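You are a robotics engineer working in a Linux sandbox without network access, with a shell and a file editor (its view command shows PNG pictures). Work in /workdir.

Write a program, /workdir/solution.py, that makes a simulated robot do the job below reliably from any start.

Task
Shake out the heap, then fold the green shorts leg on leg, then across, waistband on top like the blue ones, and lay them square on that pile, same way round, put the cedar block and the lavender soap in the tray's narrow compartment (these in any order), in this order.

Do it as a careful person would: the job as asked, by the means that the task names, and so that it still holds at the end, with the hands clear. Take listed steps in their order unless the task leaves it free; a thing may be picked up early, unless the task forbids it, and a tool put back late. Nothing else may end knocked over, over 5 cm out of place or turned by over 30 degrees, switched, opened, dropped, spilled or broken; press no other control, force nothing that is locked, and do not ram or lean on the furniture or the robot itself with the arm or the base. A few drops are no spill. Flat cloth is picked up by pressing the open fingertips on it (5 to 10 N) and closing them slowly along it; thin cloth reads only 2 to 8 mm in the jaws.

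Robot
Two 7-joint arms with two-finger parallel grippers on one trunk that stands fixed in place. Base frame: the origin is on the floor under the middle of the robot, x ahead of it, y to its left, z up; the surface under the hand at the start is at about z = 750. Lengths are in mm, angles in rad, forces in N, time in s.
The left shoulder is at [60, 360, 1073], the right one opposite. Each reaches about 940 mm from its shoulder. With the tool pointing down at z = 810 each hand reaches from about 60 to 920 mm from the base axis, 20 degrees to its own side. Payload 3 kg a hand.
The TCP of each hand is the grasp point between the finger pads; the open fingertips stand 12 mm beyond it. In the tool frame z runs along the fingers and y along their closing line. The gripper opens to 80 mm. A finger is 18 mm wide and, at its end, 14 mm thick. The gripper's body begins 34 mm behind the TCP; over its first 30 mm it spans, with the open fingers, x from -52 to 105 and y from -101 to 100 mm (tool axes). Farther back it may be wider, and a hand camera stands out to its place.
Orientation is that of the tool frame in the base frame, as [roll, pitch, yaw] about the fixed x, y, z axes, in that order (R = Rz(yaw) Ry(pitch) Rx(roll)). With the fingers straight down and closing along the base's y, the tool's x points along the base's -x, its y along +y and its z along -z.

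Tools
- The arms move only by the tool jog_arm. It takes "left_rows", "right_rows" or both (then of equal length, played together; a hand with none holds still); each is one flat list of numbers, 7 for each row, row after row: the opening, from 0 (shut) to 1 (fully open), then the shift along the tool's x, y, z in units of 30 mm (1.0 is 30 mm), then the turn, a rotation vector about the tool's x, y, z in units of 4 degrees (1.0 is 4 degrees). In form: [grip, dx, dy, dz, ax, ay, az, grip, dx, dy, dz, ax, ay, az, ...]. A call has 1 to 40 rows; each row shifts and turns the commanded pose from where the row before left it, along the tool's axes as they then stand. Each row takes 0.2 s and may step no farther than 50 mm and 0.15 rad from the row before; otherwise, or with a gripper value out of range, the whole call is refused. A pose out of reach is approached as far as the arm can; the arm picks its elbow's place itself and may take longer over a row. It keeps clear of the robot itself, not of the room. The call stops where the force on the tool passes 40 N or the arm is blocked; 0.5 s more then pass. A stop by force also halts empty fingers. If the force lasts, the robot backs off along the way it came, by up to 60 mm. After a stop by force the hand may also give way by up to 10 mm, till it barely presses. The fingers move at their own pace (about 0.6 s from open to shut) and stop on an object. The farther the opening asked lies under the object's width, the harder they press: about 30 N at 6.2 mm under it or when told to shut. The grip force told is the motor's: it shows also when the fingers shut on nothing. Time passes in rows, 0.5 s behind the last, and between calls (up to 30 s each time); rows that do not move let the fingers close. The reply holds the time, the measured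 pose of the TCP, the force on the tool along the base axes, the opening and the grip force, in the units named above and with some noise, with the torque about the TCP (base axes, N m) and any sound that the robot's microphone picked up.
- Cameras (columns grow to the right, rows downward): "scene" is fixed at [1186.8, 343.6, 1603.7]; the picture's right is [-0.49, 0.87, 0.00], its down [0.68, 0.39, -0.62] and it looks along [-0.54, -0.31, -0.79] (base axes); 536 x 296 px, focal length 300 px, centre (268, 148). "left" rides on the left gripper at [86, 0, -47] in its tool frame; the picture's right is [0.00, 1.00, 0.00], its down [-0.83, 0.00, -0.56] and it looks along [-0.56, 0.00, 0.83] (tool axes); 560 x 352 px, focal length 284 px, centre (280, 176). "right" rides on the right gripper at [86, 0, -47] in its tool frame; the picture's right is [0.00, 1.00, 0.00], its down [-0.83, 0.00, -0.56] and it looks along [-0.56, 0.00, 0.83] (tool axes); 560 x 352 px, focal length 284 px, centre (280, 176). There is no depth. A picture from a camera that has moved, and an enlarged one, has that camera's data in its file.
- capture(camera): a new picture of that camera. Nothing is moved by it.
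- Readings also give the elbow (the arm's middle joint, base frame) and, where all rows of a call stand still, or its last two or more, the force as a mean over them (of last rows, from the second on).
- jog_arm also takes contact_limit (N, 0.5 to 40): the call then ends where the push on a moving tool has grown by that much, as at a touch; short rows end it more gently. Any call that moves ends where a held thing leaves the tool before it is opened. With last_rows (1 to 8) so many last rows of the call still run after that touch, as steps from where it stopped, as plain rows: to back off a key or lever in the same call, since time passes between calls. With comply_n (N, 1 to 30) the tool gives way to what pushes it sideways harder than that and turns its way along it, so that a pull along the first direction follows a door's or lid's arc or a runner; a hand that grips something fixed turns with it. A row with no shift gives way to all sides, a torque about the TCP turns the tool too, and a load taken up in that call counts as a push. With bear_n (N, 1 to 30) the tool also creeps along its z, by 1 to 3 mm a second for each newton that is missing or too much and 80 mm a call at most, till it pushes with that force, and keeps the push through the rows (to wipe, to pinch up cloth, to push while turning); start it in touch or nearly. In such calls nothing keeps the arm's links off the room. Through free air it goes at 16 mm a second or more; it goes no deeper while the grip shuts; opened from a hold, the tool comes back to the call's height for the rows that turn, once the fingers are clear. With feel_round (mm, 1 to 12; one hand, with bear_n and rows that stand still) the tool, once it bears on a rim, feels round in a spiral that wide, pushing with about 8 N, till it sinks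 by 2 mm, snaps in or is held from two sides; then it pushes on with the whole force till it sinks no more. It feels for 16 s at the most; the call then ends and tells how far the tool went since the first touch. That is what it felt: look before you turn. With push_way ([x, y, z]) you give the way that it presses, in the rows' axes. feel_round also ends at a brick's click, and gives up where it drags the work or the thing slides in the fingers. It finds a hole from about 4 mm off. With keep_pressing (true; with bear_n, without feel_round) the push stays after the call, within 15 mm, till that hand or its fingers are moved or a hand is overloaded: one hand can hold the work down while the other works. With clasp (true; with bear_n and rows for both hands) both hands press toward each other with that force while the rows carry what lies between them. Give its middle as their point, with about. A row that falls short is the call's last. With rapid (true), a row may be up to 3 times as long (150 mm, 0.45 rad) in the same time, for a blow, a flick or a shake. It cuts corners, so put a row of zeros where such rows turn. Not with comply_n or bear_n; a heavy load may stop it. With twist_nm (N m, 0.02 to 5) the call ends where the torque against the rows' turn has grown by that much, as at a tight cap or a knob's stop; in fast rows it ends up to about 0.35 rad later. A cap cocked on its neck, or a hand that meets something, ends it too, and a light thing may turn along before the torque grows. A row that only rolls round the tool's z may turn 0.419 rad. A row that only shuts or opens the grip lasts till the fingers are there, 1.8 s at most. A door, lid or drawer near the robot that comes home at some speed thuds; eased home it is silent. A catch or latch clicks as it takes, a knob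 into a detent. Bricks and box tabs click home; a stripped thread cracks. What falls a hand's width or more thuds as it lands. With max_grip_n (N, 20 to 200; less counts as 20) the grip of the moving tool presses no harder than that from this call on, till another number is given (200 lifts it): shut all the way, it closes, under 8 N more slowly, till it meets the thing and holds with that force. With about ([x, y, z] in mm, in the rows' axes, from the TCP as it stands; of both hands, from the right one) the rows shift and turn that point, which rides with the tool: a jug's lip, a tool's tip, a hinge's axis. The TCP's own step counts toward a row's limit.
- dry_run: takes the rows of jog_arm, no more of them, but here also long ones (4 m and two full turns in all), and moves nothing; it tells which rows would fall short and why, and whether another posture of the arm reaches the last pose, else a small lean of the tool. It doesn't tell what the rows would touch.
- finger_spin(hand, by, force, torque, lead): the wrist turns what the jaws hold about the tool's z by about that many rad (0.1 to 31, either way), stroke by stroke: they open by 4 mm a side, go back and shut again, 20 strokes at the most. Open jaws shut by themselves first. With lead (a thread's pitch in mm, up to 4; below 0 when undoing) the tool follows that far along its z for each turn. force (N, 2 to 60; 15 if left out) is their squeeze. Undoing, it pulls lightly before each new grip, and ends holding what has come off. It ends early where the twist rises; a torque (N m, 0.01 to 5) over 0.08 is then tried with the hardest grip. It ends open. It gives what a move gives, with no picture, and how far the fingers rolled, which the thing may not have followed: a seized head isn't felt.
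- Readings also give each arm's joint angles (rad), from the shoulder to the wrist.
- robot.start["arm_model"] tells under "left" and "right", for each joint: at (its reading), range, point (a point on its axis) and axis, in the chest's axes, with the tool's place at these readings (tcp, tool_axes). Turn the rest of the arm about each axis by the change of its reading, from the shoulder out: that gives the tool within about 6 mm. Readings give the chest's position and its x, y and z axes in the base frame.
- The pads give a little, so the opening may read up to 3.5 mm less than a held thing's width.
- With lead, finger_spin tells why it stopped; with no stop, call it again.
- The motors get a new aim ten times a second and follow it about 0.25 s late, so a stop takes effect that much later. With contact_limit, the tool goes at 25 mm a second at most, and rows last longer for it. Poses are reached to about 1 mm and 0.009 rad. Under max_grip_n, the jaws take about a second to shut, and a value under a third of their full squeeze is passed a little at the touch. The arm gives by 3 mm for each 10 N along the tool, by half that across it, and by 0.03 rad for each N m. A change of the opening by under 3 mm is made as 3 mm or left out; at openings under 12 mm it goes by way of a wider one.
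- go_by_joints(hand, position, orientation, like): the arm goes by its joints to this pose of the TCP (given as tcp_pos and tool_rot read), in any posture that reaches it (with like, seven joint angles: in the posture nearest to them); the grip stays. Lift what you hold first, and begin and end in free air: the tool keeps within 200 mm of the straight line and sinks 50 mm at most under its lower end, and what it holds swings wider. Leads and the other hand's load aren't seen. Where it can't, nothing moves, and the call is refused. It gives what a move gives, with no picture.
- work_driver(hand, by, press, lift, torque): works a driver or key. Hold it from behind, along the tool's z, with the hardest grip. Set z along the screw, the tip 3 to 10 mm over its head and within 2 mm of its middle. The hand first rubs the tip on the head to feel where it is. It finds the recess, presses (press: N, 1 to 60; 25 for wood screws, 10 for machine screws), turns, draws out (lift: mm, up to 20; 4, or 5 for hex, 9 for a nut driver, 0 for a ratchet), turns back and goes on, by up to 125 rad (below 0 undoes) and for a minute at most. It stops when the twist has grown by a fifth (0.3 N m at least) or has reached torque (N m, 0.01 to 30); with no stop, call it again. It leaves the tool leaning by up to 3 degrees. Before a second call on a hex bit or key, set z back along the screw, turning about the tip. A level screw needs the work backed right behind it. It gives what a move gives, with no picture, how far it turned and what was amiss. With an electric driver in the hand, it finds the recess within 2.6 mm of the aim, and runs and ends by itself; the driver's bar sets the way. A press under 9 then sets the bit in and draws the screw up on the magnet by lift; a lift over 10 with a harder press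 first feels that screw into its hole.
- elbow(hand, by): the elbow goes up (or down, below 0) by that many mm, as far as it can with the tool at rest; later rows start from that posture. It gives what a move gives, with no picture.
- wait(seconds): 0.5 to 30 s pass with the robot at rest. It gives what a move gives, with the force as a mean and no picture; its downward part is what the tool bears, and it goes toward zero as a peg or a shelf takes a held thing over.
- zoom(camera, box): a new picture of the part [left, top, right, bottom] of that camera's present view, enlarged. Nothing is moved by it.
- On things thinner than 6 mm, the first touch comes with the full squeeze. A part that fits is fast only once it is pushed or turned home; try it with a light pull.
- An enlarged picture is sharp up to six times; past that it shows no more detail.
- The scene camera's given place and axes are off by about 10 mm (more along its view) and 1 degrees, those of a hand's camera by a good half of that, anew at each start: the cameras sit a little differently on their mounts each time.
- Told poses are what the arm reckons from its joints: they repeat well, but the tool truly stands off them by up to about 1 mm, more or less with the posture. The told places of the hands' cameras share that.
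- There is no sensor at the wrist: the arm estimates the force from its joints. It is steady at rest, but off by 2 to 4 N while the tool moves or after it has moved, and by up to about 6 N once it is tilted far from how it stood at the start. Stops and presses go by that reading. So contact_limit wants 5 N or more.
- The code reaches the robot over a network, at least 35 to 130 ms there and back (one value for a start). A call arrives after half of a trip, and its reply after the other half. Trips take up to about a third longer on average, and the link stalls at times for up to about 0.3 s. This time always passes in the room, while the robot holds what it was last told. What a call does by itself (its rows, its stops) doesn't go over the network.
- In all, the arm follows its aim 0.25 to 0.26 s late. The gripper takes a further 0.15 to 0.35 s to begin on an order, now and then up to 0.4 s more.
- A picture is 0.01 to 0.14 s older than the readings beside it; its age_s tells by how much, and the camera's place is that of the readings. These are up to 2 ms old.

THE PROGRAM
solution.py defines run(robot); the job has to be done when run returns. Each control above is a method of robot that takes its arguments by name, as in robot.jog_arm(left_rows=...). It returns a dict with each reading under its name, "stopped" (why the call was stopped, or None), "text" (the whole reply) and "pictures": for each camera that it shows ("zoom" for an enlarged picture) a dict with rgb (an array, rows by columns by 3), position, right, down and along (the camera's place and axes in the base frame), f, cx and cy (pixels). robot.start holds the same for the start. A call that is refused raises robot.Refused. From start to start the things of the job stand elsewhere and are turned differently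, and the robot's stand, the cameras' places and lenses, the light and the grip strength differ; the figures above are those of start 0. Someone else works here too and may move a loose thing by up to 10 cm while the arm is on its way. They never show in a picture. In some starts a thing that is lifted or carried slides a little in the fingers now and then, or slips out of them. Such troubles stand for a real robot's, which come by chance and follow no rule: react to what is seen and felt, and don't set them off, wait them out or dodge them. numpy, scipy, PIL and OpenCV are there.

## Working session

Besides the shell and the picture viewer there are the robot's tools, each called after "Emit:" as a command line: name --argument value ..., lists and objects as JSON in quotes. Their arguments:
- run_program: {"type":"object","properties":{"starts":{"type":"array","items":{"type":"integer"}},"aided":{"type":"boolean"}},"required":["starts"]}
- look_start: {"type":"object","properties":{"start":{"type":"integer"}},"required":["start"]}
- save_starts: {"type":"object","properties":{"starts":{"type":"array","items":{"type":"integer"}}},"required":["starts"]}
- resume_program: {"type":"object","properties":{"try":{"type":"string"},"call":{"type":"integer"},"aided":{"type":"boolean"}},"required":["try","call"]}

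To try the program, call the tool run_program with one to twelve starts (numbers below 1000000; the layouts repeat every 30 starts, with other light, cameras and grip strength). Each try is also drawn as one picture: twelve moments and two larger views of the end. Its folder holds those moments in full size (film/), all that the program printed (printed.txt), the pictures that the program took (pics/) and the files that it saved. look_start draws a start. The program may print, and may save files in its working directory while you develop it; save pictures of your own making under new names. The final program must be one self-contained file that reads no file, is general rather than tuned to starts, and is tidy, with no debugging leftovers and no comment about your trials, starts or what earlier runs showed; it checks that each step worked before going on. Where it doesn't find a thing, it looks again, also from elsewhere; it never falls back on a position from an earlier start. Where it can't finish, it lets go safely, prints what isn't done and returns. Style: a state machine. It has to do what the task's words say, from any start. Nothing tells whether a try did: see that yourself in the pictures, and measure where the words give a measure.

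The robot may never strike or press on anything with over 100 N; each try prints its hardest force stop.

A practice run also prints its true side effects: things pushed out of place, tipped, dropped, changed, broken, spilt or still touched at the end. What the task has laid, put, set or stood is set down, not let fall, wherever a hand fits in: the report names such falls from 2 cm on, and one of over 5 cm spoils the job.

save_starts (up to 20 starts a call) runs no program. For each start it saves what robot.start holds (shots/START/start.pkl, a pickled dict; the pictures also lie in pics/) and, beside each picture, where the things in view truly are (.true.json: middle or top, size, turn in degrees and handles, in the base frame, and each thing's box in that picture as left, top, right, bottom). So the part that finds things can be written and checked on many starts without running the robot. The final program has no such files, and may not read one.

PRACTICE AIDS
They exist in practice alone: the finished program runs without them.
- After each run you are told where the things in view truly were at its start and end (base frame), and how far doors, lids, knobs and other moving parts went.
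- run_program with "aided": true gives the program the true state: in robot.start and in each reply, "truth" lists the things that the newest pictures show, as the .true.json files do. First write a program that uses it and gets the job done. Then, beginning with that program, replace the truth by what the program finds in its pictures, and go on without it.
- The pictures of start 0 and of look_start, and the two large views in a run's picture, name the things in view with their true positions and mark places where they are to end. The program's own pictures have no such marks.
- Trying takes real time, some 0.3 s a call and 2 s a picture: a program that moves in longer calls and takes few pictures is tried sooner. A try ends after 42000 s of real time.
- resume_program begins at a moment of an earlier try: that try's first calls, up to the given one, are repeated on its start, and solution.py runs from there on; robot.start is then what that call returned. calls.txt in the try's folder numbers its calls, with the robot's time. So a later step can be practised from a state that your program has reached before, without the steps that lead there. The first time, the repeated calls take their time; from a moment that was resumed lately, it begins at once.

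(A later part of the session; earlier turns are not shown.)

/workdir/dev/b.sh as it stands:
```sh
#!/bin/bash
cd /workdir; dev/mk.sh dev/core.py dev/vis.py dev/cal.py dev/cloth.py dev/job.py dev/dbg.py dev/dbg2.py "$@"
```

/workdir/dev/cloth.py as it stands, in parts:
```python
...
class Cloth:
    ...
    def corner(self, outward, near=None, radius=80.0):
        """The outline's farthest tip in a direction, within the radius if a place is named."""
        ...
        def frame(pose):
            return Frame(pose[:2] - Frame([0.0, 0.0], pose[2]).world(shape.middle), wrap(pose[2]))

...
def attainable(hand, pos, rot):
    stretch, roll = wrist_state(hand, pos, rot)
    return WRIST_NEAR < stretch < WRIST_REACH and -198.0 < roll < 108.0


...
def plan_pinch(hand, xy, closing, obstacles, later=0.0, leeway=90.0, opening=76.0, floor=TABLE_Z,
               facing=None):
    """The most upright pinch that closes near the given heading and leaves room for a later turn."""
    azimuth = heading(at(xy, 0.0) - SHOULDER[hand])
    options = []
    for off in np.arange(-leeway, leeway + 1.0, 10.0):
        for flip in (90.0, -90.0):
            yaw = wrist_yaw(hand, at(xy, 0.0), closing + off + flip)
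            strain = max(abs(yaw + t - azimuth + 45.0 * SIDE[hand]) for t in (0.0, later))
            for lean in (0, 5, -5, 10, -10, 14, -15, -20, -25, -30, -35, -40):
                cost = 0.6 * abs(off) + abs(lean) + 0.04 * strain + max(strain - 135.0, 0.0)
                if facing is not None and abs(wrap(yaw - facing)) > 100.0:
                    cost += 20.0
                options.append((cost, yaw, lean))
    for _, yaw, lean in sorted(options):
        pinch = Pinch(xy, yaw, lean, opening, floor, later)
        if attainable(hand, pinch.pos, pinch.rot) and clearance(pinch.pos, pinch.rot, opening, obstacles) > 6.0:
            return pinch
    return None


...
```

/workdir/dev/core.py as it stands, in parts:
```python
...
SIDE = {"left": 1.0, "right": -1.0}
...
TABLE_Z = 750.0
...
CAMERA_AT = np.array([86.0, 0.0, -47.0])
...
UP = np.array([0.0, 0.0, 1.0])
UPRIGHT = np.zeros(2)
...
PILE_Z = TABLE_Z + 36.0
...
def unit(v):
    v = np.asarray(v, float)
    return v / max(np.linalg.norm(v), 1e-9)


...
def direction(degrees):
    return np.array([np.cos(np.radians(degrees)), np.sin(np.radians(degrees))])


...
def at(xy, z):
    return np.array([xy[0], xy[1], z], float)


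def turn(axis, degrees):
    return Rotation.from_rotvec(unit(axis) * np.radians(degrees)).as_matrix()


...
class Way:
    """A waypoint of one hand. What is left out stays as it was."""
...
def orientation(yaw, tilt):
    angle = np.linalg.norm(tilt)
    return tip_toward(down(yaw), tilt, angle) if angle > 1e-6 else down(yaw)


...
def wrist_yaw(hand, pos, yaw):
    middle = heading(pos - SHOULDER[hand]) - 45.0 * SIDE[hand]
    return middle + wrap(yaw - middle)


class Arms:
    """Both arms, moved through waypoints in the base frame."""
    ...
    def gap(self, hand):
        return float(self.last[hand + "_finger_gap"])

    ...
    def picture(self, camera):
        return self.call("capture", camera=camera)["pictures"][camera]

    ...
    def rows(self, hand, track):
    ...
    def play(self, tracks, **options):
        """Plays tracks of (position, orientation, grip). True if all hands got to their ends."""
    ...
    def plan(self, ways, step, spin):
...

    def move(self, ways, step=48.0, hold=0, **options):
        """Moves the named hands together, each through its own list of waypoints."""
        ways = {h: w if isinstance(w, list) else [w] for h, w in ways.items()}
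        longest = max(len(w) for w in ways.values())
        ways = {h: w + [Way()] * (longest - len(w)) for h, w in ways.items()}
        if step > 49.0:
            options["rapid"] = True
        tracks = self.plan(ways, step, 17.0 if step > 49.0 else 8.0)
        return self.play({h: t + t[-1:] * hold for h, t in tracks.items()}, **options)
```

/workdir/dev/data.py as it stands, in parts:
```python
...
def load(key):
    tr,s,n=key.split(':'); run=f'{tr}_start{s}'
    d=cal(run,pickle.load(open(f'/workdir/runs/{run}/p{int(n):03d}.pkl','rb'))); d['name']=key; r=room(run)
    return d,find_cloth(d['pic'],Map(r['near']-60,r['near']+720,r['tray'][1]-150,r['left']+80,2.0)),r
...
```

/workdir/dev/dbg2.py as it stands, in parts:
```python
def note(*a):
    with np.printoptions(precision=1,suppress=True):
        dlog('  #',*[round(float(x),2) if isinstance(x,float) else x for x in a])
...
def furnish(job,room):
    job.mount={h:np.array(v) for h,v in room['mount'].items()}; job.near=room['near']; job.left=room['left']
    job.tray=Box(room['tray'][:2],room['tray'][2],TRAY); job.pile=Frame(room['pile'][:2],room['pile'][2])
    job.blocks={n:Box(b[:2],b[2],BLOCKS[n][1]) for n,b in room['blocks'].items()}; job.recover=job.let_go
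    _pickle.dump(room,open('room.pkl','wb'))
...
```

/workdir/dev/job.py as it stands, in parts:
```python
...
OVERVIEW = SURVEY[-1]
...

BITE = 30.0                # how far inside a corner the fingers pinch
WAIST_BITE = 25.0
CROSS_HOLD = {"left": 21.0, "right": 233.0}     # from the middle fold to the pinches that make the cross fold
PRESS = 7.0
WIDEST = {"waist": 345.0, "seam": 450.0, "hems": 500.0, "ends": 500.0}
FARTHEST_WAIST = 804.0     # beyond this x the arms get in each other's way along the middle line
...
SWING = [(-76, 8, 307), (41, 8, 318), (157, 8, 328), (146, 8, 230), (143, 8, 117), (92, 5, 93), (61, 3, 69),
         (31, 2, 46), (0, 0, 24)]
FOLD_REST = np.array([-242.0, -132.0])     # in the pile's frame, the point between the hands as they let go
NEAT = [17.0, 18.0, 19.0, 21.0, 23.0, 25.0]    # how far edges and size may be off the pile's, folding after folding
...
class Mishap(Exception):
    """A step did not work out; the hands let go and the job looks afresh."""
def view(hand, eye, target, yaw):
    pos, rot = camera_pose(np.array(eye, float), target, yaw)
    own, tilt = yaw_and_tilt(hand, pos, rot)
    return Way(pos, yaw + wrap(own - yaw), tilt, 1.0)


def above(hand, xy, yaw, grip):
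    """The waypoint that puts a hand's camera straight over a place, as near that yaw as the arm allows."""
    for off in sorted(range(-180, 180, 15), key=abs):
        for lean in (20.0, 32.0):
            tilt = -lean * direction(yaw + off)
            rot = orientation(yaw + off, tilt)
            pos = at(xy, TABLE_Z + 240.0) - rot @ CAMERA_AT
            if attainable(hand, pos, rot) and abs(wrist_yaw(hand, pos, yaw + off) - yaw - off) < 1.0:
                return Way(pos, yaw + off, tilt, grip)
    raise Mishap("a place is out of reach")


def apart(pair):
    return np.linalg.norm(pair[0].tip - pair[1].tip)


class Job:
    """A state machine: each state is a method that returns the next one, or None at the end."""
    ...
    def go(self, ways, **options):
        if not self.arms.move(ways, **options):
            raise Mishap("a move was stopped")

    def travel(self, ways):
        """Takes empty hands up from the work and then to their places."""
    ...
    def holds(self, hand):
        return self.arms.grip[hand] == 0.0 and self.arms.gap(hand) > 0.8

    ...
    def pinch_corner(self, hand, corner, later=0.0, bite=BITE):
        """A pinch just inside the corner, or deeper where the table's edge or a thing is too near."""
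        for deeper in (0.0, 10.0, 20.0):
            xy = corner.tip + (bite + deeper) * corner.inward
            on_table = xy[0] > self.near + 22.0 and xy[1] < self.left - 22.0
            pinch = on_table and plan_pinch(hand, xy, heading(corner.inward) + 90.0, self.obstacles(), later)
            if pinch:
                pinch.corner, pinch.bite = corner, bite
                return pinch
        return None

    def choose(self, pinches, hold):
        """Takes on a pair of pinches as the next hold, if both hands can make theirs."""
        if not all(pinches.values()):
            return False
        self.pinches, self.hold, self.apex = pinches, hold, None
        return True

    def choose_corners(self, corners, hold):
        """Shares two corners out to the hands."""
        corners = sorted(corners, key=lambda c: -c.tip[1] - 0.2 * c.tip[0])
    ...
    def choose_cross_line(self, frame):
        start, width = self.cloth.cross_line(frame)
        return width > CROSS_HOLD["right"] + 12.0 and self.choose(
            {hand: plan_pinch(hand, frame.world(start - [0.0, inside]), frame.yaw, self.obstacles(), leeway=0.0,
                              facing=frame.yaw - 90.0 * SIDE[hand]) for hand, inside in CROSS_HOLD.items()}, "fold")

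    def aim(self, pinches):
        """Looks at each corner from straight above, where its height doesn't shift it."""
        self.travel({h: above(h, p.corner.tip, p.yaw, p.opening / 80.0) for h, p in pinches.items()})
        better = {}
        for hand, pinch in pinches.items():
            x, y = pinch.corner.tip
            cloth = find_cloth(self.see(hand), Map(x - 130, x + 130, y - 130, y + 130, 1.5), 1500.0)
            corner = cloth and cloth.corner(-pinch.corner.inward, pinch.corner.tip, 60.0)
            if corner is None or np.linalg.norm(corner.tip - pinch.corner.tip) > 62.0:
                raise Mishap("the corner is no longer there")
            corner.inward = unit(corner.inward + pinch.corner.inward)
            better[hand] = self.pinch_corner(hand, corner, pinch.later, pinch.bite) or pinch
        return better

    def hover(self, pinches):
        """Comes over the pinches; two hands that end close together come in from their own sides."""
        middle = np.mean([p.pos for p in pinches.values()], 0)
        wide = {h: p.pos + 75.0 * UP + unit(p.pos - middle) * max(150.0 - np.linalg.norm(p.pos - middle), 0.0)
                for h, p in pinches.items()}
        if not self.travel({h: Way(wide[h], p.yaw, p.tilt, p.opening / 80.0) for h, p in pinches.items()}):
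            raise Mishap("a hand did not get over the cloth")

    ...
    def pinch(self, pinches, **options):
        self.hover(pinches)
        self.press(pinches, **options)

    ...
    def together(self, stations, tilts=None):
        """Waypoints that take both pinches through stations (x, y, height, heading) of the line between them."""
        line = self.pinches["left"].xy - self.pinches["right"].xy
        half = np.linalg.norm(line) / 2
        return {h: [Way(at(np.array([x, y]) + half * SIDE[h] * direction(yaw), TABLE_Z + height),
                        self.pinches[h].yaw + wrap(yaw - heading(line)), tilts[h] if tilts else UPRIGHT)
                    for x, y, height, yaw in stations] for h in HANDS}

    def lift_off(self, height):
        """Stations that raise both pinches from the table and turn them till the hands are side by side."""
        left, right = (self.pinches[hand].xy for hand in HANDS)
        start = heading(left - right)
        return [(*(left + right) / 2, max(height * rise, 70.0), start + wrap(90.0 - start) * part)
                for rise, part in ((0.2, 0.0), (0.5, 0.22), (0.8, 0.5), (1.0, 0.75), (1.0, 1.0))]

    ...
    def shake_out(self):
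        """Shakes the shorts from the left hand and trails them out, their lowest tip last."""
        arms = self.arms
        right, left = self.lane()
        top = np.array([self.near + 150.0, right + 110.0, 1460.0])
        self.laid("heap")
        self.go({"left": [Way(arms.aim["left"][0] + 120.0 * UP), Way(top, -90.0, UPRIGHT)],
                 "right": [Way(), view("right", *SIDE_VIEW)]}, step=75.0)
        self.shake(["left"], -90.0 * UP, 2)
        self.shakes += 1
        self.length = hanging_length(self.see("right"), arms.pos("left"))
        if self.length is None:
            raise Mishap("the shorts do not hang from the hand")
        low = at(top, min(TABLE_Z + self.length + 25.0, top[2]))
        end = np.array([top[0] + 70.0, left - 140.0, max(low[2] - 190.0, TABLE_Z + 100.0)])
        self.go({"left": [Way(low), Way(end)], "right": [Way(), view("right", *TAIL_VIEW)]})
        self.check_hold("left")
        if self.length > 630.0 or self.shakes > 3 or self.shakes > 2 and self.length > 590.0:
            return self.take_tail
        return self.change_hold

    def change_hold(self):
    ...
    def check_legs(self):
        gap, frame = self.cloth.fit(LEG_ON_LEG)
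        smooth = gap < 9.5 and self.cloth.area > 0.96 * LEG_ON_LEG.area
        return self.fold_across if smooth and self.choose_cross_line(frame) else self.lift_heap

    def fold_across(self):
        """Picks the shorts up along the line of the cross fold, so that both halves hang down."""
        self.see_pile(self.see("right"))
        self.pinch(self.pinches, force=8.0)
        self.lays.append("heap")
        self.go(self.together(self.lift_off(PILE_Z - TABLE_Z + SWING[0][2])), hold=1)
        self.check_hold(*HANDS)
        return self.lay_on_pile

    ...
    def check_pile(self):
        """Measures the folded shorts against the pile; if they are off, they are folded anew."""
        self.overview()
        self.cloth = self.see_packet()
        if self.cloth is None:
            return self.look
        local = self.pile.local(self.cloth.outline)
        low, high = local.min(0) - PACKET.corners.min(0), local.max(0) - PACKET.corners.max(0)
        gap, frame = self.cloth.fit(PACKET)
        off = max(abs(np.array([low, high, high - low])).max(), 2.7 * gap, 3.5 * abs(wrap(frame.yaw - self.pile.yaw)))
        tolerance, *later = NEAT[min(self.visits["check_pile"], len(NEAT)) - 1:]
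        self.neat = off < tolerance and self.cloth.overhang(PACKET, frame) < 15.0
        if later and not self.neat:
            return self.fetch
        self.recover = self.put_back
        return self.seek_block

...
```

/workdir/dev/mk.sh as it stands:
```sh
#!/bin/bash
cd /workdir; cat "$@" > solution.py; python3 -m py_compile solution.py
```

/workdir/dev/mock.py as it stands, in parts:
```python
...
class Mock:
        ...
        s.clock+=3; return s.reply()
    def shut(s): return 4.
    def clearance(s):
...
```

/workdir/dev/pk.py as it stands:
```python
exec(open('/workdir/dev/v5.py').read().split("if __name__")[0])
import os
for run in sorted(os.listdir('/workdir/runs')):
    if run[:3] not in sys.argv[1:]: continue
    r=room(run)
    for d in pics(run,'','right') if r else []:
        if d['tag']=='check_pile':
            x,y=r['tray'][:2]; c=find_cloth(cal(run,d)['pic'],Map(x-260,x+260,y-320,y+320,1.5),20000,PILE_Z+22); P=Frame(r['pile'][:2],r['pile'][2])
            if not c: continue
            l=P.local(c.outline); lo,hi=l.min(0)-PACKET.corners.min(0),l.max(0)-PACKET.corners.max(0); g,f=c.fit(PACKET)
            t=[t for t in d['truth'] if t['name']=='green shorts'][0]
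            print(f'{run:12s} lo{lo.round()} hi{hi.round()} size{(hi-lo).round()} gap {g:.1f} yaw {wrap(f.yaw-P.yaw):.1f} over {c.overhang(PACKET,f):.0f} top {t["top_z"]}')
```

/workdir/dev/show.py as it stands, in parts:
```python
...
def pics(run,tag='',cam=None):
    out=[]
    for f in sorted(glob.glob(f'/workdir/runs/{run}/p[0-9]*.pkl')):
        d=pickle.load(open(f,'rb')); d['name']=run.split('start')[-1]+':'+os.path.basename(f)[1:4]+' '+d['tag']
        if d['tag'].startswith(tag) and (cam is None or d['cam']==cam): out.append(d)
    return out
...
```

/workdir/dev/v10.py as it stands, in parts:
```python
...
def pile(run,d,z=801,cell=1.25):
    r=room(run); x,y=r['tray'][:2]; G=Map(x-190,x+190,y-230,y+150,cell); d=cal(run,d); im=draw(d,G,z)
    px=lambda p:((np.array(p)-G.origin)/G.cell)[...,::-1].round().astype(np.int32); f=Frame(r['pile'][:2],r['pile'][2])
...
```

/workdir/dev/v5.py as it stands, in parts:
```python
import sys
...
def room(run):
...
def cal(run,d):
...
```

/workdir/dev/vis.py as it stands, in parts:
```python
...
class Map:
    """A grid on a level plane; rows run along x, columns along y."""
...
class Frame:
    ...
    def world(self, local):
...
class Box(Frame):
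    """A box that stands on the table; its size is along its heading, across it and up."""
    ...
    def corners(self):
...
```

```bash
cd /workdir; python3 - <<'EOF'
def sub(path,*pairs):
    s=open(path).read()
    for a,b in pairs:
        assert s.count(a)==1,(path,a,s.count(a)); s=s.replace(a,b)
    open(path,'w').write(s)
sub('dev/core.py',('''    def move(self, ways, step=48.0''','''    def reaches(self, ways):
        """Whether the hands can go through these waypoints together. Nothing moves."""
        wish = dict(self.wish)
        tracks = self.plan(ways, 100.0, 17.0)
        self.wish = wish
        reply = self.robot.dry_run(**{h + "_rows": self.rows(h, track[:40]) for h, track in tracks.items()})
        return not any(f"{hand} hand would fall short" in reply for hand in ways)

    def move(self, ways, step=48.0'''))
sub('dev/cloth.py',('''               facing=None):
    """The most upright pinch that closes near the given heading and leaves room for a later turn."""''','''               facing=None, slant=0.0):
    """The pinch nearest to that slant which closes near the given heading and leaves room for a later turn."""'''),
('cost = 0.6 * abs(off) + abs(lean) + 0.04','cost = 0.6 * abs(off) + abs(lean - slant) + 0.04'))
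sub('dev/job.py',
('''def apart(pair):''','''def hovering(pinches):
    """Waypoints over the pinches; two hands that end close together come in from their own sides."""
    middle = np.mean([p.pos for p in pinches.values()], 0)
    return {h: Way(p.pos + 75.0 * UP + unit(p.pos - middle) * max(150.0 - np.linalg.norm(p.pos - middle), 0.0),
                   p.yaw, p.tilt, p.opening / 80.0) for h, p in pinches.items()}


def apart(pair):'''),
('''        """Comes over the pinches; two hands that end close together come in from their own sides."""
        middle = np.mean([p.pos for p in pinches.values()], 0)
        wide = {h: p.pos + 75.0 * UP + unit(p.pos - middle) * max(150.0 - np.linalg.norm(p.pos - middle), 0.0)
                for h, p in pinches.items()}
        if not self.travel({h: Way(wide[h], p.yaw, p.tilt, p.opening / 80.0) for h, p in pinches.items()}):
''','''        if not self.travel(hovering(pinches)):
'''),
('''def above(hand, xy, yaw, grip):
    """The waypoint that puts a hand's camera straight over a place, as near that yaw as the arm allows."""
    for off in sorted(range(-180, 180, 15), key=abs):
        for lean in (20.0, 32.0):
            tilt = -lean * direction(yaw + off)
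            rot = orientation(yaw + off, tilt)
            pos = at(xy, TABLE_Z + 240.0) - rot @ CAMERA_AT
            if attainable(hand, pos, rot) and abs(wrist_yaw(hand, pos, yaw + off) - yaw - off) < 1.0:
                return Way(pos, yaw + off, tilt, grip)
''','''def above(hand, pinch):
    """The waypoint that puts a hand's camera straight over a pinch's corner, turned as little as may be."""
    for yaw in pinch.yaw + np.array(sorted(range(-180, 180, 15), key=abs)):
        for lean in (20.0, 32.0):
            tilt = -lean * direction(yaw)
            rot = orientation(yaw, tilt)
            pos = at(pinch.corner.tip, TABLE_Z + 240.0) - rot @ CAMERA_AT
            if attainable(hand, pos, rot) and abs(wrist_yaw(hand, pos, yaw) - yaw) < 1.0:
                return Way(pos, yaw, tilt, pinch.opening / 80.0)
'''),
('''        self.travel({h: above(h, p.corner.tip, p.yaw, p.opening / 80.0) for h, p in pinches.items()})
''','''        if not self.travel({hand: above(hand, pinch) for hand, pinch in pinches.items()}):
            raise Mishap("a hand did not get over its corner")
'''),
('''        if not all(pinches.values()):
            return False
''','''        if not all(pinches.values()):
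            return False
        routes = {h: [above(h, p)] if p.corner else [] for h, p in pinches.items()}
        if not self.arms.reaches({h: routes[h] + [way, Way(pinches[h].pos + 40.0 * UP), Way(pinches[h].pos)]
                                  for h, way in hovering(pinches).items()}):
            return False
'''),
('self.arms.gap(hand) > 0.8','0.8 < self.arms.gap(hand) < 30.0'),
('xy[0] > self.near + 22.0','xy[0] > self.near + 32.0'),
('''                              facing=frame.yaw - 90.0 * SIDE[hand]) for hand, inside in CROSS_HOLD.items()}, "fold")''',
'''                              facing=frame.yaw - 90.0 * SIDE[hand], slant=CROSS_SLANT[hand])
             for hand, inside in CROSS_HOLD.items()}, "fold")'''),
('PRESS = 7.0\n','CROSS_SLANT = {"left": 10.0, "right": 0.0}      # keeps the wrists apart there\nPRESS = 7.0\n'),
('''        if self.length > 630.0 or self.shakes > 3 or self.shakes > 2 and self.length > 590.0:
            return self.take_tail
        return self.change_hold
''','''        return self.take_tail if self.length > UNTANGLED or self.shakes > 6 else self.change_hold
'''),
('BITE = 30.0 ','UNTANGLED = 630.0          # how long the shorts hang from one corner when no fold is left in them\nBITE = 30.0 '),
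('gap < 9.5 and self.cloth.area > 0.96','gap < 11.0 and self.cloth.area > 0.94'),
('''        self.go(self.together(self.lift_off(PILE_Z - TABLE_Z + SWING[0][2])), hold=1)
''','''        tilts = {hand: pinch.tilt for hand, pinch in self.pinches.items()}
        self.go(self.together(self.lift_off(PILE_Z - TABLE_Z + SWING[0][2]), tilts), hold=1)
'''),
('.max(), 2.7 * gap, 3.5 *','.max(), 3.5 *'),
('self.neat = off < tolerance and self.cloth','self.neat = off < tolerance and gap < 8.5 and self.cloth'),
)
s=open('dev/mock.py').read()
s=s.replace("    def shut(s)","    def dry_run(s,**k): return {'text':'every row is in reach','stopped':None}\n    def shut(s)",1); open('dev/mock.py','w').write(s)
s=open('dev/dbg2.py').read()
s+='''_reaches=Arms.reaches
def _reached(self,w):
    r=_reaches(self,w)
    if not r: note('GATE',[v[-1].pos for v in w.values()])
    return r
Arms.reaches=_reached
'''
open('dev/dbg2.py','w').write(s)
EOF
dev/b.sh dev/e12m.py && NEAR=-40 timeout 500 python3 dev/mock.py 1 | grep -v WRIST; grep '# ->\|MISHAP\|packet\|# put' /tmp/mock/log.txt | cut -c1-150; python3 dev/pk.py 024 026 | cut -c1-220
```

```text
The job is done.
clock 550.4 calls 335
  # -> lift_heap  ['heap'] 45748.0
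  # -> take_corners hems ['heap', 'heap', 'ends'] 122924.0
  # -> take_corners waist ['heap', 'ends', 'hems'] 179444.0
  # -> fold_legs  ['ends', 'hems', 'waist'] 219480.0
  # -> check_legs  ['waist', 'creased', 'legs'] 110352.0
  # -> fold_across  ['waist', 'creased', 'legs'] 110352.0
  # packet [-227.5 -282.5] [35.  -0.5] 67110.75 False
  # -> lift_heap  ['legs', 'heap', 'heap'] 45672.0
  # -> take_corners hems ['heap', 'heap', 'ends'] 122940.0
  # -> take_corners waist ['heap', 'ends', 'hems'] 179396.0
  # -> fold_legs  ['ends', 'hems', 'waist'] 219476.0
  # -> check_legs  ['waist', 'creased', 'legs'] 110336.0
  # -> fold_across  ['waist', 'creased', 'legs'] 110336.0
  # packet [-266.5 -282.5] [-4.  -0.5] 67061.25 True
  # put [-44.9 170.1]
  # put [ 75.4 180.1]
024_start34  lo[0. 5.] hi[-0.  5.] size[-0. -1.] gap 5.5 yaw 1.4 over 8 top 852.0
024_start36  lo[-11.  -7.] hi[ 6. -0.] size[17.  7.] gap 3.6 yaw -4.6 over 8 top 824.0
024_start37  lo[-2. 12.] hi[11. -1.] size[ 14. -14.] gap 4.9 yaw -1.9 over 13 top 826.0
024_start38  lo[-5.  7.] hi[1. 1.] size[ 5. -6.] gap 5.1 yaw -0.0 over 3 top 826.0
024_start40  lo[-10.  11.] hi[28. 43.] size[38. 32.] gap 8.1 yaw 0.8 over 35 top 830.0
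024_start40  lo[-13.  -1.] hi[-12.  -3.] size[ 0. -3.] gap 6.5 yaw 1.8 over 6 top 823.0
024_start46  lo[-12.   1.] hi[-3.  1.] size[10.  0.] gap 4.4 yaw 1.1 over 6 top 830.0
024_start51  lo[-11.  10.] hi[-2.  5.] size[ 9. -5.] gap 5.1 yaw -0.8 over 7 top 824.0
024_start55  lo[-12.  15.] hi[-6. -7.] size[  6. -22.] gap 8.2 yaw -1.8 over 9 top 836.0
024_start55  lo[-4.  3.] hi[ 6. -2.] size[10. -6.] gap 3.9 yaw 0.0 over 8 top 831.0
024_start56  lo[-16.   8.] hi[-14.   4.] size[ 2. -4.] gap 5.0 yaw 0.9 over 6 top 827.0
024_start56  lo[-14.   4.] hi[-18.   7.] size[-4.  3.] gap 5.5 yaw 1.5 over 7 top 830.0
024_start58  lo[-7. -2.] hi[-2.  6.] size[5. 8.] gap 4.4 yaw 0.2 over 7 top 824.0
024_start59  lo[-5.  7.] hi[15.  4.] size[20. -3.] gap 6.0 yaw -3.0 over 10 top 824.0
024_start59  lo[-15.  20.] hi[14.  1.] size[ 28. -19.] gap 7.9 yaw -5.4 over 15 top 827.0
026_start61  lo[-15.   6.] hi[-8.  2.] size[ 6. -4.] gap 3.8 yaw -0.3 over 4 top 842.0
026_start62  lo[-4. 11.] hi[3. 1.] size[  8. -10.] gap 6.7 yaw 0.8 over 7 top 840.0
026_start63  lo[-6. 10.] hi[-1.  1.] size[ 5. -9.] gap 7.0 yaw 1.0 over 4 top 832.0
026_start63  lo[-3.  3.] hi[17. -8.] size[ 21. -11.] gap 6.4 yaw -1.0 over 18 top 830.0
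026_start65  lo[-9. 10.] hi[1. 5.] size[10. -6.] gap 7.5 yaw -0.3 over 17 top 839.0
026_start65  lo[-3. 13.] hi[10.  1.] size[ 13. -12.] gap 7.1 yaw -1.6 over 8 top 835.0
026_start69  lo[-6.  9.] hi[4. 2.] size[ 9. -8.] gap 4.5 yaw 0.8 over 7 top 831.0
026_start72  lo[-13.   4.] hi[-10.   0.] size[ 2. -4.] gap 4.8 yaw 0.2 over 3 top 835.0
026_start74  lo[-12.   6.] hi[3. 1.] size[15. -5.] gap 3.7 yaw 0.9 over 8 top 837.0
026_start77  lo[-20.  12.] hi[-20.  -0.] size[ -1. -12.] gap 7.7 yaw -1.1 over 2 top 833.0
026_start77  lo[-10.  12.] hi[-8.  1.] size[  2. -10.] gap 7.5 yaw 1.8 over 4 top 828.0
026_start79  lo[ 2. -2.] hi[11. -2.] size[9. 0.] gap 6.7 yaw -3.5 over 4 top 824.0
026_start83  lo[-2.  9.] hi[ 7. -3.] size[  9. -13.] gap 6.8 yaw -0.5 over 7 top 838.0
026_start87  lo[-1.  2.] hi[-4.  0.] size[-4. -2.] gap 5.4 yaw 2.6 over 12 top 835.0
```

```bash
cd /workdir; ls runs/026_start61/film | head -20; python3 - <<'EOF'
from PIL import Image
im=Image.open('/workdir/runs/026_start61/film.png'); print(im.size)
EOF
```

```text
00_0s.png
01_24s.png
02_37s.png
03_59s.png
04_78s.png
05_91s.png
06_117s.png
07_134s.png
08_171s.png
09_207s.png
10_232s.png
11_280s.png
(1280, 1000)
```

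View /workdir/runs/026_start61/film.png

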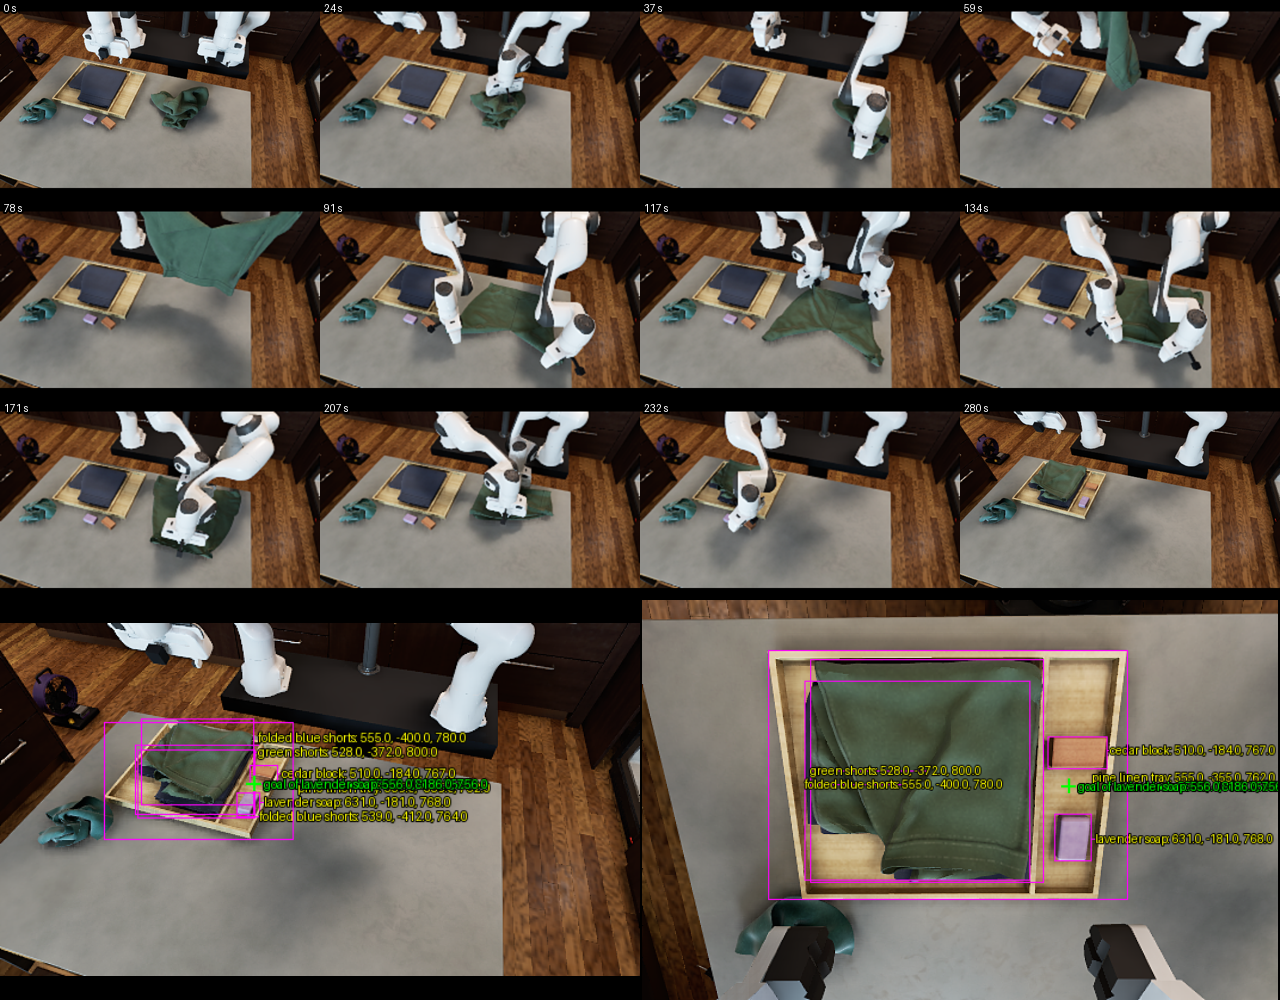

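```bash
cd /workdir; python3 - <<'EOF'
import json,pickle,glob
for t in json.load(open('shots/1/pics/000_scene.true.json'))['things']:
    if 'shorts' in t['name']: print(t)
p=sorted(glob.glob('runs/026_start61/p*.pkl'))[-1]
for t in pickle.load(open(p,'rb'))['truth']:
    if 'shorts' in t['name']: print(t)
print(pickle.load(open('runs/026_start61/room.pkl','rb')))
EOF
cat dev/pk.py
```

```text
{'name': 'green shorts', 'centre': [576.0, 117.0, 781.0], 'corners': [[711.0, 58.0, 753.0], [517.0, 259.0, 760.0], [424.0, 239.0, 797.0], [537.0, -49.0, 772.0]], 'top_z': 854.0, 'own_corners': [[530.0, 158.0, 751.0], [550.0, 50.0, 751.0], [561.0, 39.0, 783.0], [470.0, 115.0, 752.0]], 'lies_open': 0.22, 'neck': [610.0, 37.0, 807.0], 'box': [267, 124, 366, 192]}
{'name': 'folded blue shorts', 'centre': [555.0, -400.0, 780.0], 'size': [317.0, 278.0, 16.0], 'yaw': -90.0, 'tilt': 0, 'foot_top_z': [772.0, 788.0], 'box': [208, 37, 287, 107]}
{'name': 'folded blue shorts', 'centre': [539.0, -412.0, 764.0], 'size': [317.0, 278.0, 16.0], 'yaw': -91.0, 'tilt': 0, 'foot_top_z': [753.0, 774.0], 'box': [211, 78, 287, 108]}
{'name': 'green shorts', 'centre': [528.0, -372.0, 800.0], 'corners': [[604.0, -523.0, 790.0], [676.0, -258.0, 801.0], [414.0, -248.0, 814.0], [403.0, -498.0, 821.0]], 'top_z': 842.0, 'own_corners': [[584.0, -510.0, 790.0], [607.0, -514.0, 799.0], [675.0, -403.0, 790.0], [654.0, -438.0, 831.0]], 'lies_open': 0.29, 'neck': [669.0, -272.0, 820.0]}
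{'name': 'folded blue shorts', 'centre': [555.0, -400.0, 780.0], 'size': [317.0, 278.0, 16.0], 'yaw': -90.0, 'tilt': 0, 'foot_top_z': [772.0, 788.0]}
{'name': 'folded blue shorts', 'centre': [539.0, -412.0, 764.0], 'size': [317.0, 278.0, 16.0], 'yaw': -91.0, 'tilt': 0, 'foot_top_z': [753.0, 774.0]}
{'mount': {'left': [1.633, 3.445, -2.603, 0.534, 0.289, -0.385], 'right': [3.134, -6.305, -3.988, -0.934, -0.505, 0.166]}, 'near': 340.0, 'left': 504.0, 'tray': [554.4, -356.0, -0.3], 'pile': [685.4, -246.0, 0.0], 'blocks': {'cedar block': [777.5, -203.7, 69.7], 'lavender soap': [780.2, -305.2, 80.0]}}
exec(open('/workdir/dev/v5.py').read().split("if __name__")[0])
import os
for run in sorted(os.listdir('/workdir/runs')):
    if run[:3] not in sys.argv[1:]: continue
    r=room(run)
    for d in pics(run,'','right') if r else []:
        if d['tag']=='check_pile':
            x,y=r['tray'][:2]; c=find_cloth(cal(run,d)['pic'],Map(x-260,x+260,y-320,y+320,1.5),20000,PILE_Z+22); P=Frame(r['pile'][:2],r['pile'][2])
            if not c: continue
            l=P.local(c.outline); lo,hi=l.min(0)-PACKET.corners.min(0),l.max(0)-PACKET.corners.max(0); g,f=c.fit(PACKET)
            t=[t for t in d['truth'] if t['name']=='green shorts'][0]
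            print(f'{run:12s} lo{lo.round()} hi{hi.round()} size{(hi-lo).round()} gap {g:.1f} yaw {wrap(f.yaw-P.yaw):.1f} over {c.overhang(PACKET,f):.0f} top {t["top_z"]}')
```

```bash
cd /workdir; python3 - <<'EOF'
import json,glob,collections
c=collections.Counter()
for f in glob.glob('shots/*/pics/000_scene.true.json'):
    T=json.load(open(f))['things']; tr=[t for t in T if t['name']=='pine linen tray'][0]
    B=sorted([t for t in T if 'blue' in t['name']],key=lambda t:-t['centre'][2])
    c[str([(b['size'],b['centre'][0]-tr['centre'][0],b['centre'][1]-tr['centre'][1],b['yaw']-tr['yaw']) for b in B])]+=1
for k,v in c.most_common(8): print(v,k)
EOF
cat dev/v5.py | head -30; python3 - <<'EOF'
exec(open('/workdir/dev/v5.py').read().split("if __name__")[0])
run='026_start61'; r=room(run)
ims=[]
D=[d for d in pics(run,'','right') if d['tag'] in('survey','check_pile')]
for d in (D[2],D[-1]):
    g=Map(360,760,-600,-120,0.6); p=cal(run,d)['pic']; z=788 if d['tag']=='survey' else 810
    im=g.view(p,p['rgb'],z); im=(255*(im/255.)**.6).astype(np.uint8)
    for t in d['truth']:
        if 'blue' in t['name']:
            b=Box(t['centre'],t['yaw'],t['size']); cv2.polylines(im,[((b.corners()-g.origin)/g.cell)[:,::-1].astype(np.int32)],True,(255,0,0) if t['centre'][2]>775 else (255,255,0),1)
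    ims.append(im)
cv2.imwrite('/workdir/dev/v.png',np.hstack(ims)[...,::-1])
EOF
```

```text
5 [([317.0, 278.0, 16.0], 1.0, -45.0, 1.0), ([317.0, 278.0, 16.0], -15.0, -57.0, -1.0)]
3 [([317.0, 278.0, 16.0], 1.0, -45.0, 1.0), ([317.0, 278.0, 16.0], -16.0, -57.0, 0.0)]
2 [([317.0, 278.0, 16.0], 1.0, -45.0, 1.0), ([317.0, 278.0, 16.0], -15.0, -56.0, -1.0)]
1 [([317.0, 278.0, 16.0], 3.0, -44.0, 1.0), ([317.0, 278.0, 16.0], -13.0, -54.0, -1.0)]
1 [([317.0, 278.0, 16.0], 2.0, -44.0, 0.0), ([317.0, 278.0, 16.0], -14.0, -56.0, -1.0)]
1 [([317.0, 278.0, 16.0], 0.0, -44.0, 1.0), ([317.0, 278.0, 16.0], -17.0, -55.0, -1.0)]
1 [([317.0, 278.0, 16.0], 2.0, -45.0, 0.0), ([317.0, 278.0, 16.0], -14.0, -56.0, -1.0)]
1 [([317.0, 278.0, 16.0], -1.0, -45.0, 1.0), ([317.0, 278.0, 16.0], -18.0, -55.0, 0.0)]
import sys
exec(open('/workdir/dev/show.py').read()); exec(open('/workdir/dev/cal.py').read()); exec(open('/workdir/dev/cloth.py').read())
def room(run):
    try: return pickle.load(open(f'/workdir/runs/{run}/room.pkl','rb'))
    except Exception: return None
def cal(run,d):
    r=room(run)
    if r and d['cam'] in HANDS: d['pic']=remounted(d['pic'],np.array(r['mount'][d['cam']]))
    return d
def top(run,d,G=Map(290,930,-200,540,2),fit=True):
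    d=cal(run,d); im=draw(d,G); px=lambda p:((p-G.origin)/G.cell)[...,::-1].round().astype(np.int32)
    c=find_cloth(d['pic'],G)
    if c and fit and c.area>8e4:
        fs=[(*c.fit(s),s) for s in (FLAT,TUCKED,STRADDLED,LEG_ON_LEG)]; m,f,s=min(fs,key=lambda x:x[0])
        if m<30: cv2.polylines(im,[px(f.world(s.corners))],True,(0,0,255),1)
        cv2.putText(im,' '.join('%.0f'%x[0] for x in fs)+' a%.0f'%(c.area/1e3),(3,im.shape[0]-5),0,.42,(0,0,0),1)
    return im
if __name__=='__main__':
    ims=[]
    for run in sys.argv[1:]:
        ims+=[top(run,d) for d in pics(run,'','left') if d['tag'] in('look','check_legs')]
    tile(ims,'/workdir/dev/v.png',5)
```

View /workdir/dev/v.png

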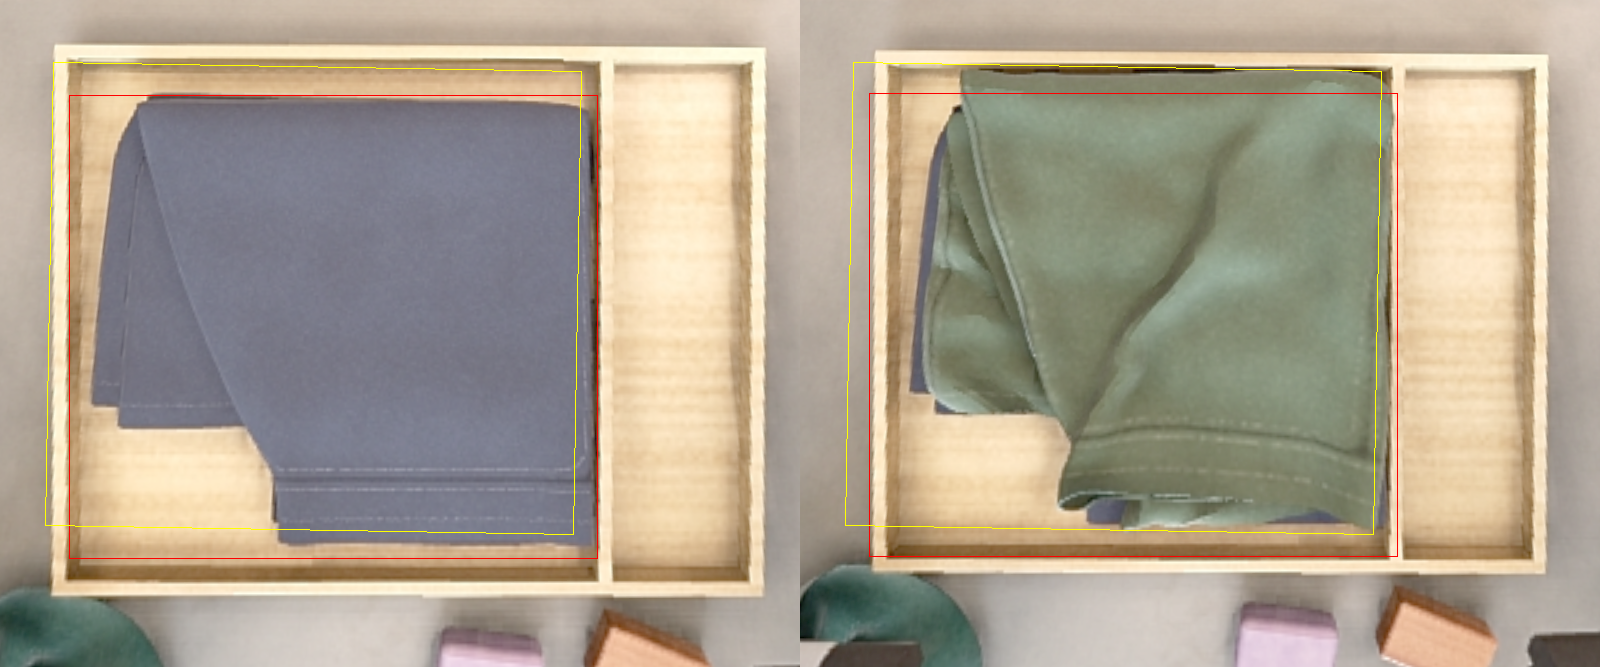

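```bash
cd /workdir; python3 - <<'EOF'
import glob,re
for d in sorted(glob.glob('runs/02[46]_start*')):
    L=open(d+'/log.txt').read().split('\n'); last=None; row=[]
    for l in L:
        m=re.search(r'\| (.*) (0\.\d+|1\.0) (\d+)\.0',l)
        if m: last=m
        if '-> fold_legs' in l or '-> fold_across' in l or '# packet' in l:
            z=[p.split()[2] for p in last[1].split(' / ')]
            row.append(('F' if 'fold_legs' in l else 'L' if 'across' in l else 'P')+f':{last[3]}({z[2]},{z[3]},{z[4]})')
    print(d[5:],' '.join(row))
EOF
```

```text
024_start34 F:804(778,802,767) L:827(751,827,773) P:852(795,852,812)
024_start36 F:784(756,771,756) L:784(755,765,776) L:784(755,765,776) P:824(793,802,819) F:777(757,762,754)
024_start37 F:786(776,769,755) L:792(752,785,767) P:826(793,806,812)
024_start38 F:784(768,777,756) L:805(759,800,768) P:826(796,819,814)
024_start40 F:794(763,789,756) L:808(752,804,771) P:830(781,809,815) F:786(760,771,752) L:793(770,751,752) P:823(815,790,790)
024_start46 F:782(762,770,755) L:791(758,782,768) P:830(796,811,814)
024_start51 F:785(785,768,756) L:789(751,772,766) P:824(788,796,806)
024_start53 F:794(793,772,761) F:794(793,772,761) F:789(788,777,760)
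024_start55 F:782(781,761,757) L:808(751,798,775) P:836(789,824,812) F:781(777,762,755) L:801(800,759,763) P:831(818,800,808)
024_start56 F:787(783,775,761) L:788(788,756,764) P:827(823,795,811) F:786(758,784,761) L:792(779,756,771) P:830(803,795,807)
024_start58 F:787(773,771,769) L:793(754,786,772) P:824(796,811,814)
024_start59 F:791(776,765,751) L:786(770,758,751) P:824(815,795,793) F:785(757,775,757) L:801(792,752,767) P:827(815,791,808)
026_start60 
026_start61 F:793(780,764,759) L:814(752,810,771) P:842(790,831,820)
026_start62 F:789(782,770,762) L:801(799,764,751) P:840(837,803,795)
026_start63 F:786(771,769,762) L:804(793,751,752) P:832(817,790,790) F:783(772,770,763) L:790(751,773,770) P:830(789,808,808)
026_start65 F:790(779,764,754) L:795(791,759,751) P:839(837,807,793) F:781(770,764,753) L:791(784,751,751) P:835(829,789,794)
026_start69 F:789(764,780,754) L:806(757,803,757) L:806(757,803,757) P:831(798,827,809)
026_start72 F:786(769,773,764) L:800(756,790,773) P:835(792,823,824)
026_start74 F:791(769,779,752) F:792(777,781,769) F:785(772,771,761) F:789(778,777,771) L:816(752,812,772) P:837(793,824,815)
026_start77 F:785(763,771,753) L:800(752,793,768) P:833(791,826,815) F:783(758,767,752) L:791(770,752,751) P:828(806,791,792) F:783(769,764,754) L:790(778,753,754) L:790(778,753,754)
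026_start79 F:789(764,760,755) L:782(775,754,751) P:824(818,794,793) F:791(791,758,755) F:791(791,758,755) F:788(774,781,775)
026_start83 F:790(760,775,763) F:788(768,775,763) L:802(752,794,770) P:838(791,831,804) F:781(763,761,765) L:786(751,764,764) L:786(751,764,764)
026_start87 F:789(787,770,760) L:806(806,754,769) P:835(834,792,809)
```

```bash
cd /workdir; grep -n 'check_pile\|lay_on_pile' runs/026_start61/log.txt | cut -c1-200; grep -n 'capture' runs/026_start61/calls.txt | sed -n '14,24p' | cut -c1-120; grep ROOM runs/026_start61/log.txt
```

```text
102:[80 216.6s 3457r] lay_on_pile L(368 -261 1087) g6.7 f(0 -1 -2) R(367 -472 1090) g6.7 f(-3 0 -1) | 342 -507 899 / 377 -505 899 / 369 -397 829 / 429 -426 868 / 441 -302 868 0.09 1109.0 
103:[81 219.1s 3500r] lay_on_pile L(445 -269 812) g7.4 f(4 -1 12) R(444 -482 812) g7.0 f(3 -1 12) | 584 -511 790 / 606 -514 799 / 675 -403 790 / 660 -436 834 / 672 -272 821 0.26 844.0 
104:[82 222.1s 3563r] lay_on_pile L(444 -270 817) g30.3 f(-1 -1 -1) R(444 -482 815) g29.6 f(-1 -0 0) | 584 -510 790 / 607 -514 799 / 675 -403 790 / 662 -436 830 / 672 -268 819 0.27 841.0 
105:[83 224.0s 3588r] lay_on_pile L(396 -268 838) g30.3 f(-0 -2 -1) R(397 -481 842) g29.6 f(-2 -1 -2) | 584 -510 790 / 607 -514 799 / 675 -403 790 / 654 -438 831 / 669 -272 820 0.29 842.0 
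106:[84 226.4s 3593r] check_pile L(457 189 1260) g79.9 f(-0 2 1) R(534 -339 1122) g79.9 f(-2 -2 -0) | 584 -510 790 / 607 -514 799 / 675 -403 790 / 654 -438 831 / 669 -272 820 0.29 842.0 
108:[85] capture right check_pile
46:46 104.8 s capture
61:61 145.6 s capture
74:74 194.2 s capture
75:75 194.6 s capture
85:85 226.6 s capture
87:87 228.6 s capture
89:89 230.1 s capture
98:98 246.6 s capture
100:100 248.4 s capture
102:102 251.4 s capture
112:112 274.2 s capture
ROOM {'mount': {'left': [1.633, 3.445, -2.603, 0.534, 0.289, -0.385], 'right': [3.134, -6.305, -3.988, -0.934, -0.505, 0.166]}, 'near': 340.0, 'left': 504.0, 'tray': [554.4, -356.0, -0.3], 'pile': [685.4, -246.0, 0.0], 'blocks': {'cedar block': [777.5, -203.7, 69.7], 'lavender soap': [780.2, -305.2, 80.0]}}
```

```bash
cd /workdir; sed -i 's/FOLD_REST = np.array(\[-242.0, -132.0\])/FOLD_REST = np.array([-239.0, -135.0])/' dev/job.py; cat > dev/e18.py <<'EOF'
ROOM={'mount': {'left': [1.633, 3.445, -2.603, 0.534, 0.289, -0.385], 'right': [3.134, -6.305, -3.988, -0.934, -0.505, 0.166]}, 'near': 340.0, 'left': 504.0, 'tray': [554.4, -356.0, -0.3], 'pile': [685.4, -246.0, 0.0], 'blocks': {}}
def shots(job,tag):
    A=job.arms; A.tag=tag
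    job.travel({'right':view('right',*OVERVIEW['right'])}); A.picture('right'); A.picture('left')
def run(robot):
    job=Job(robot); furnish(job,ROOM); A=job.arms; A.tag='pat'
    job.travel({'left':view('left',[760,-40,900],[600,-380,800],-110)})
    shots(job,'pat0')
    def pat(xy,yaw,g0,g1,force):
        p=job.pile.world(xy)
        job.travel({'right':Way(at(p,890),yaw,UPRIGHT,g0)})
        A.move({'right':Way(at(p,815))},step=25)
        A.play({'right':[(*A.aim['right'],g) for g in [g0]*5+list(np.linspace(g0,g1,5))]},bear_n=force)
        A.move({'right':Way(at(p,880))},step=25)
    pat([-25,-165],0.,0.0,0.0,6.); shots(job,'pat1')
    pat([-30,-150],0.,0.0,0.8,5.); shots(job,'pat2')
    # a stroke along the waistband, without force
    p,q=job.pile.world([-30,-50]),job.pile.world([-30,-215])
    job.travel({'right':Way(at(p,880),90.,UPRIGHT,0.4)})
    A.move({'right':[Way(at(p,822)),Way(at(q,816)),Way(at(q,880))]},step=20); shots(job,'pat3')
EOF
dev/b.sh dev/e18.py
```

```text
(no output)
```

Emit:
resume_program --try "026_start61" --call 85 --aided true

```text
start 61: the program ran to its end; ended at 260 s after 23 calls; force stops 0; side effects: none; picture: runs/028_start61/film.png
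truly, at the start (base frame, mm): green shorts middle [576.0, 117.0, 781.0], its own corners (two of the hem, then the upper outer ends) [[530.0, 158.0, 751.0], [550.0, 51.0, 751.0], [561.0, 39.0, 783.0], [470.0, 115.0, 752.0]], the middle of its top edge [610.0, 37.0, 807.0], 22% lying open; cedar block middle [778.0, -206.0, 761.0], turned -113.0 degrees; tray's narrow compartment top [556.0, -186.0, 756.0], turned -90.0 degrees; lavender soap middle [781.0, -306.0, 762.0], turned -97.0 degrees; folded blue shorts middle [556.0, -400.0, 780.0], turned -90.0 degrees; pine linen tray middle [555.0, -355.0, 762.0], turned -90.0 degrees; folded blue shorts middle [539.0, -412.0, 764.0], turned -91.0 degrees
truly, at the end (base frame, mm): green shorts middle [528.0, -373.0, 799.0], its own corners (two of the hem, then the upper outer ends) [[584.0, -510.0, 790.0], [607.0, -514.0, 799.0], [674.0, -406.0, 790.0], [654.0, -446.0, 812.0]], the middle of its top edge [669.0, -275.0, 820.0], 29% lying open; cedar block middle [778.0, -206.0, 761.0], turned -113.0 degrees; tray's narrow compartment top [556.0, -186.0, 756.0], turned -90.0 degrees; lavender soap middle [781.0, -306.0, 762.0], turned -97.0 degrees; pine linen tray middle [555.0, -355.0, 762.0], turned -90.0 degrees; folded blue shorts middle [555.0, -400.0, 780.0], turned -90.0 degrees; folded blue shorts middle [539.0, -412.0, 764.0], turned -91.0 degrees
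```

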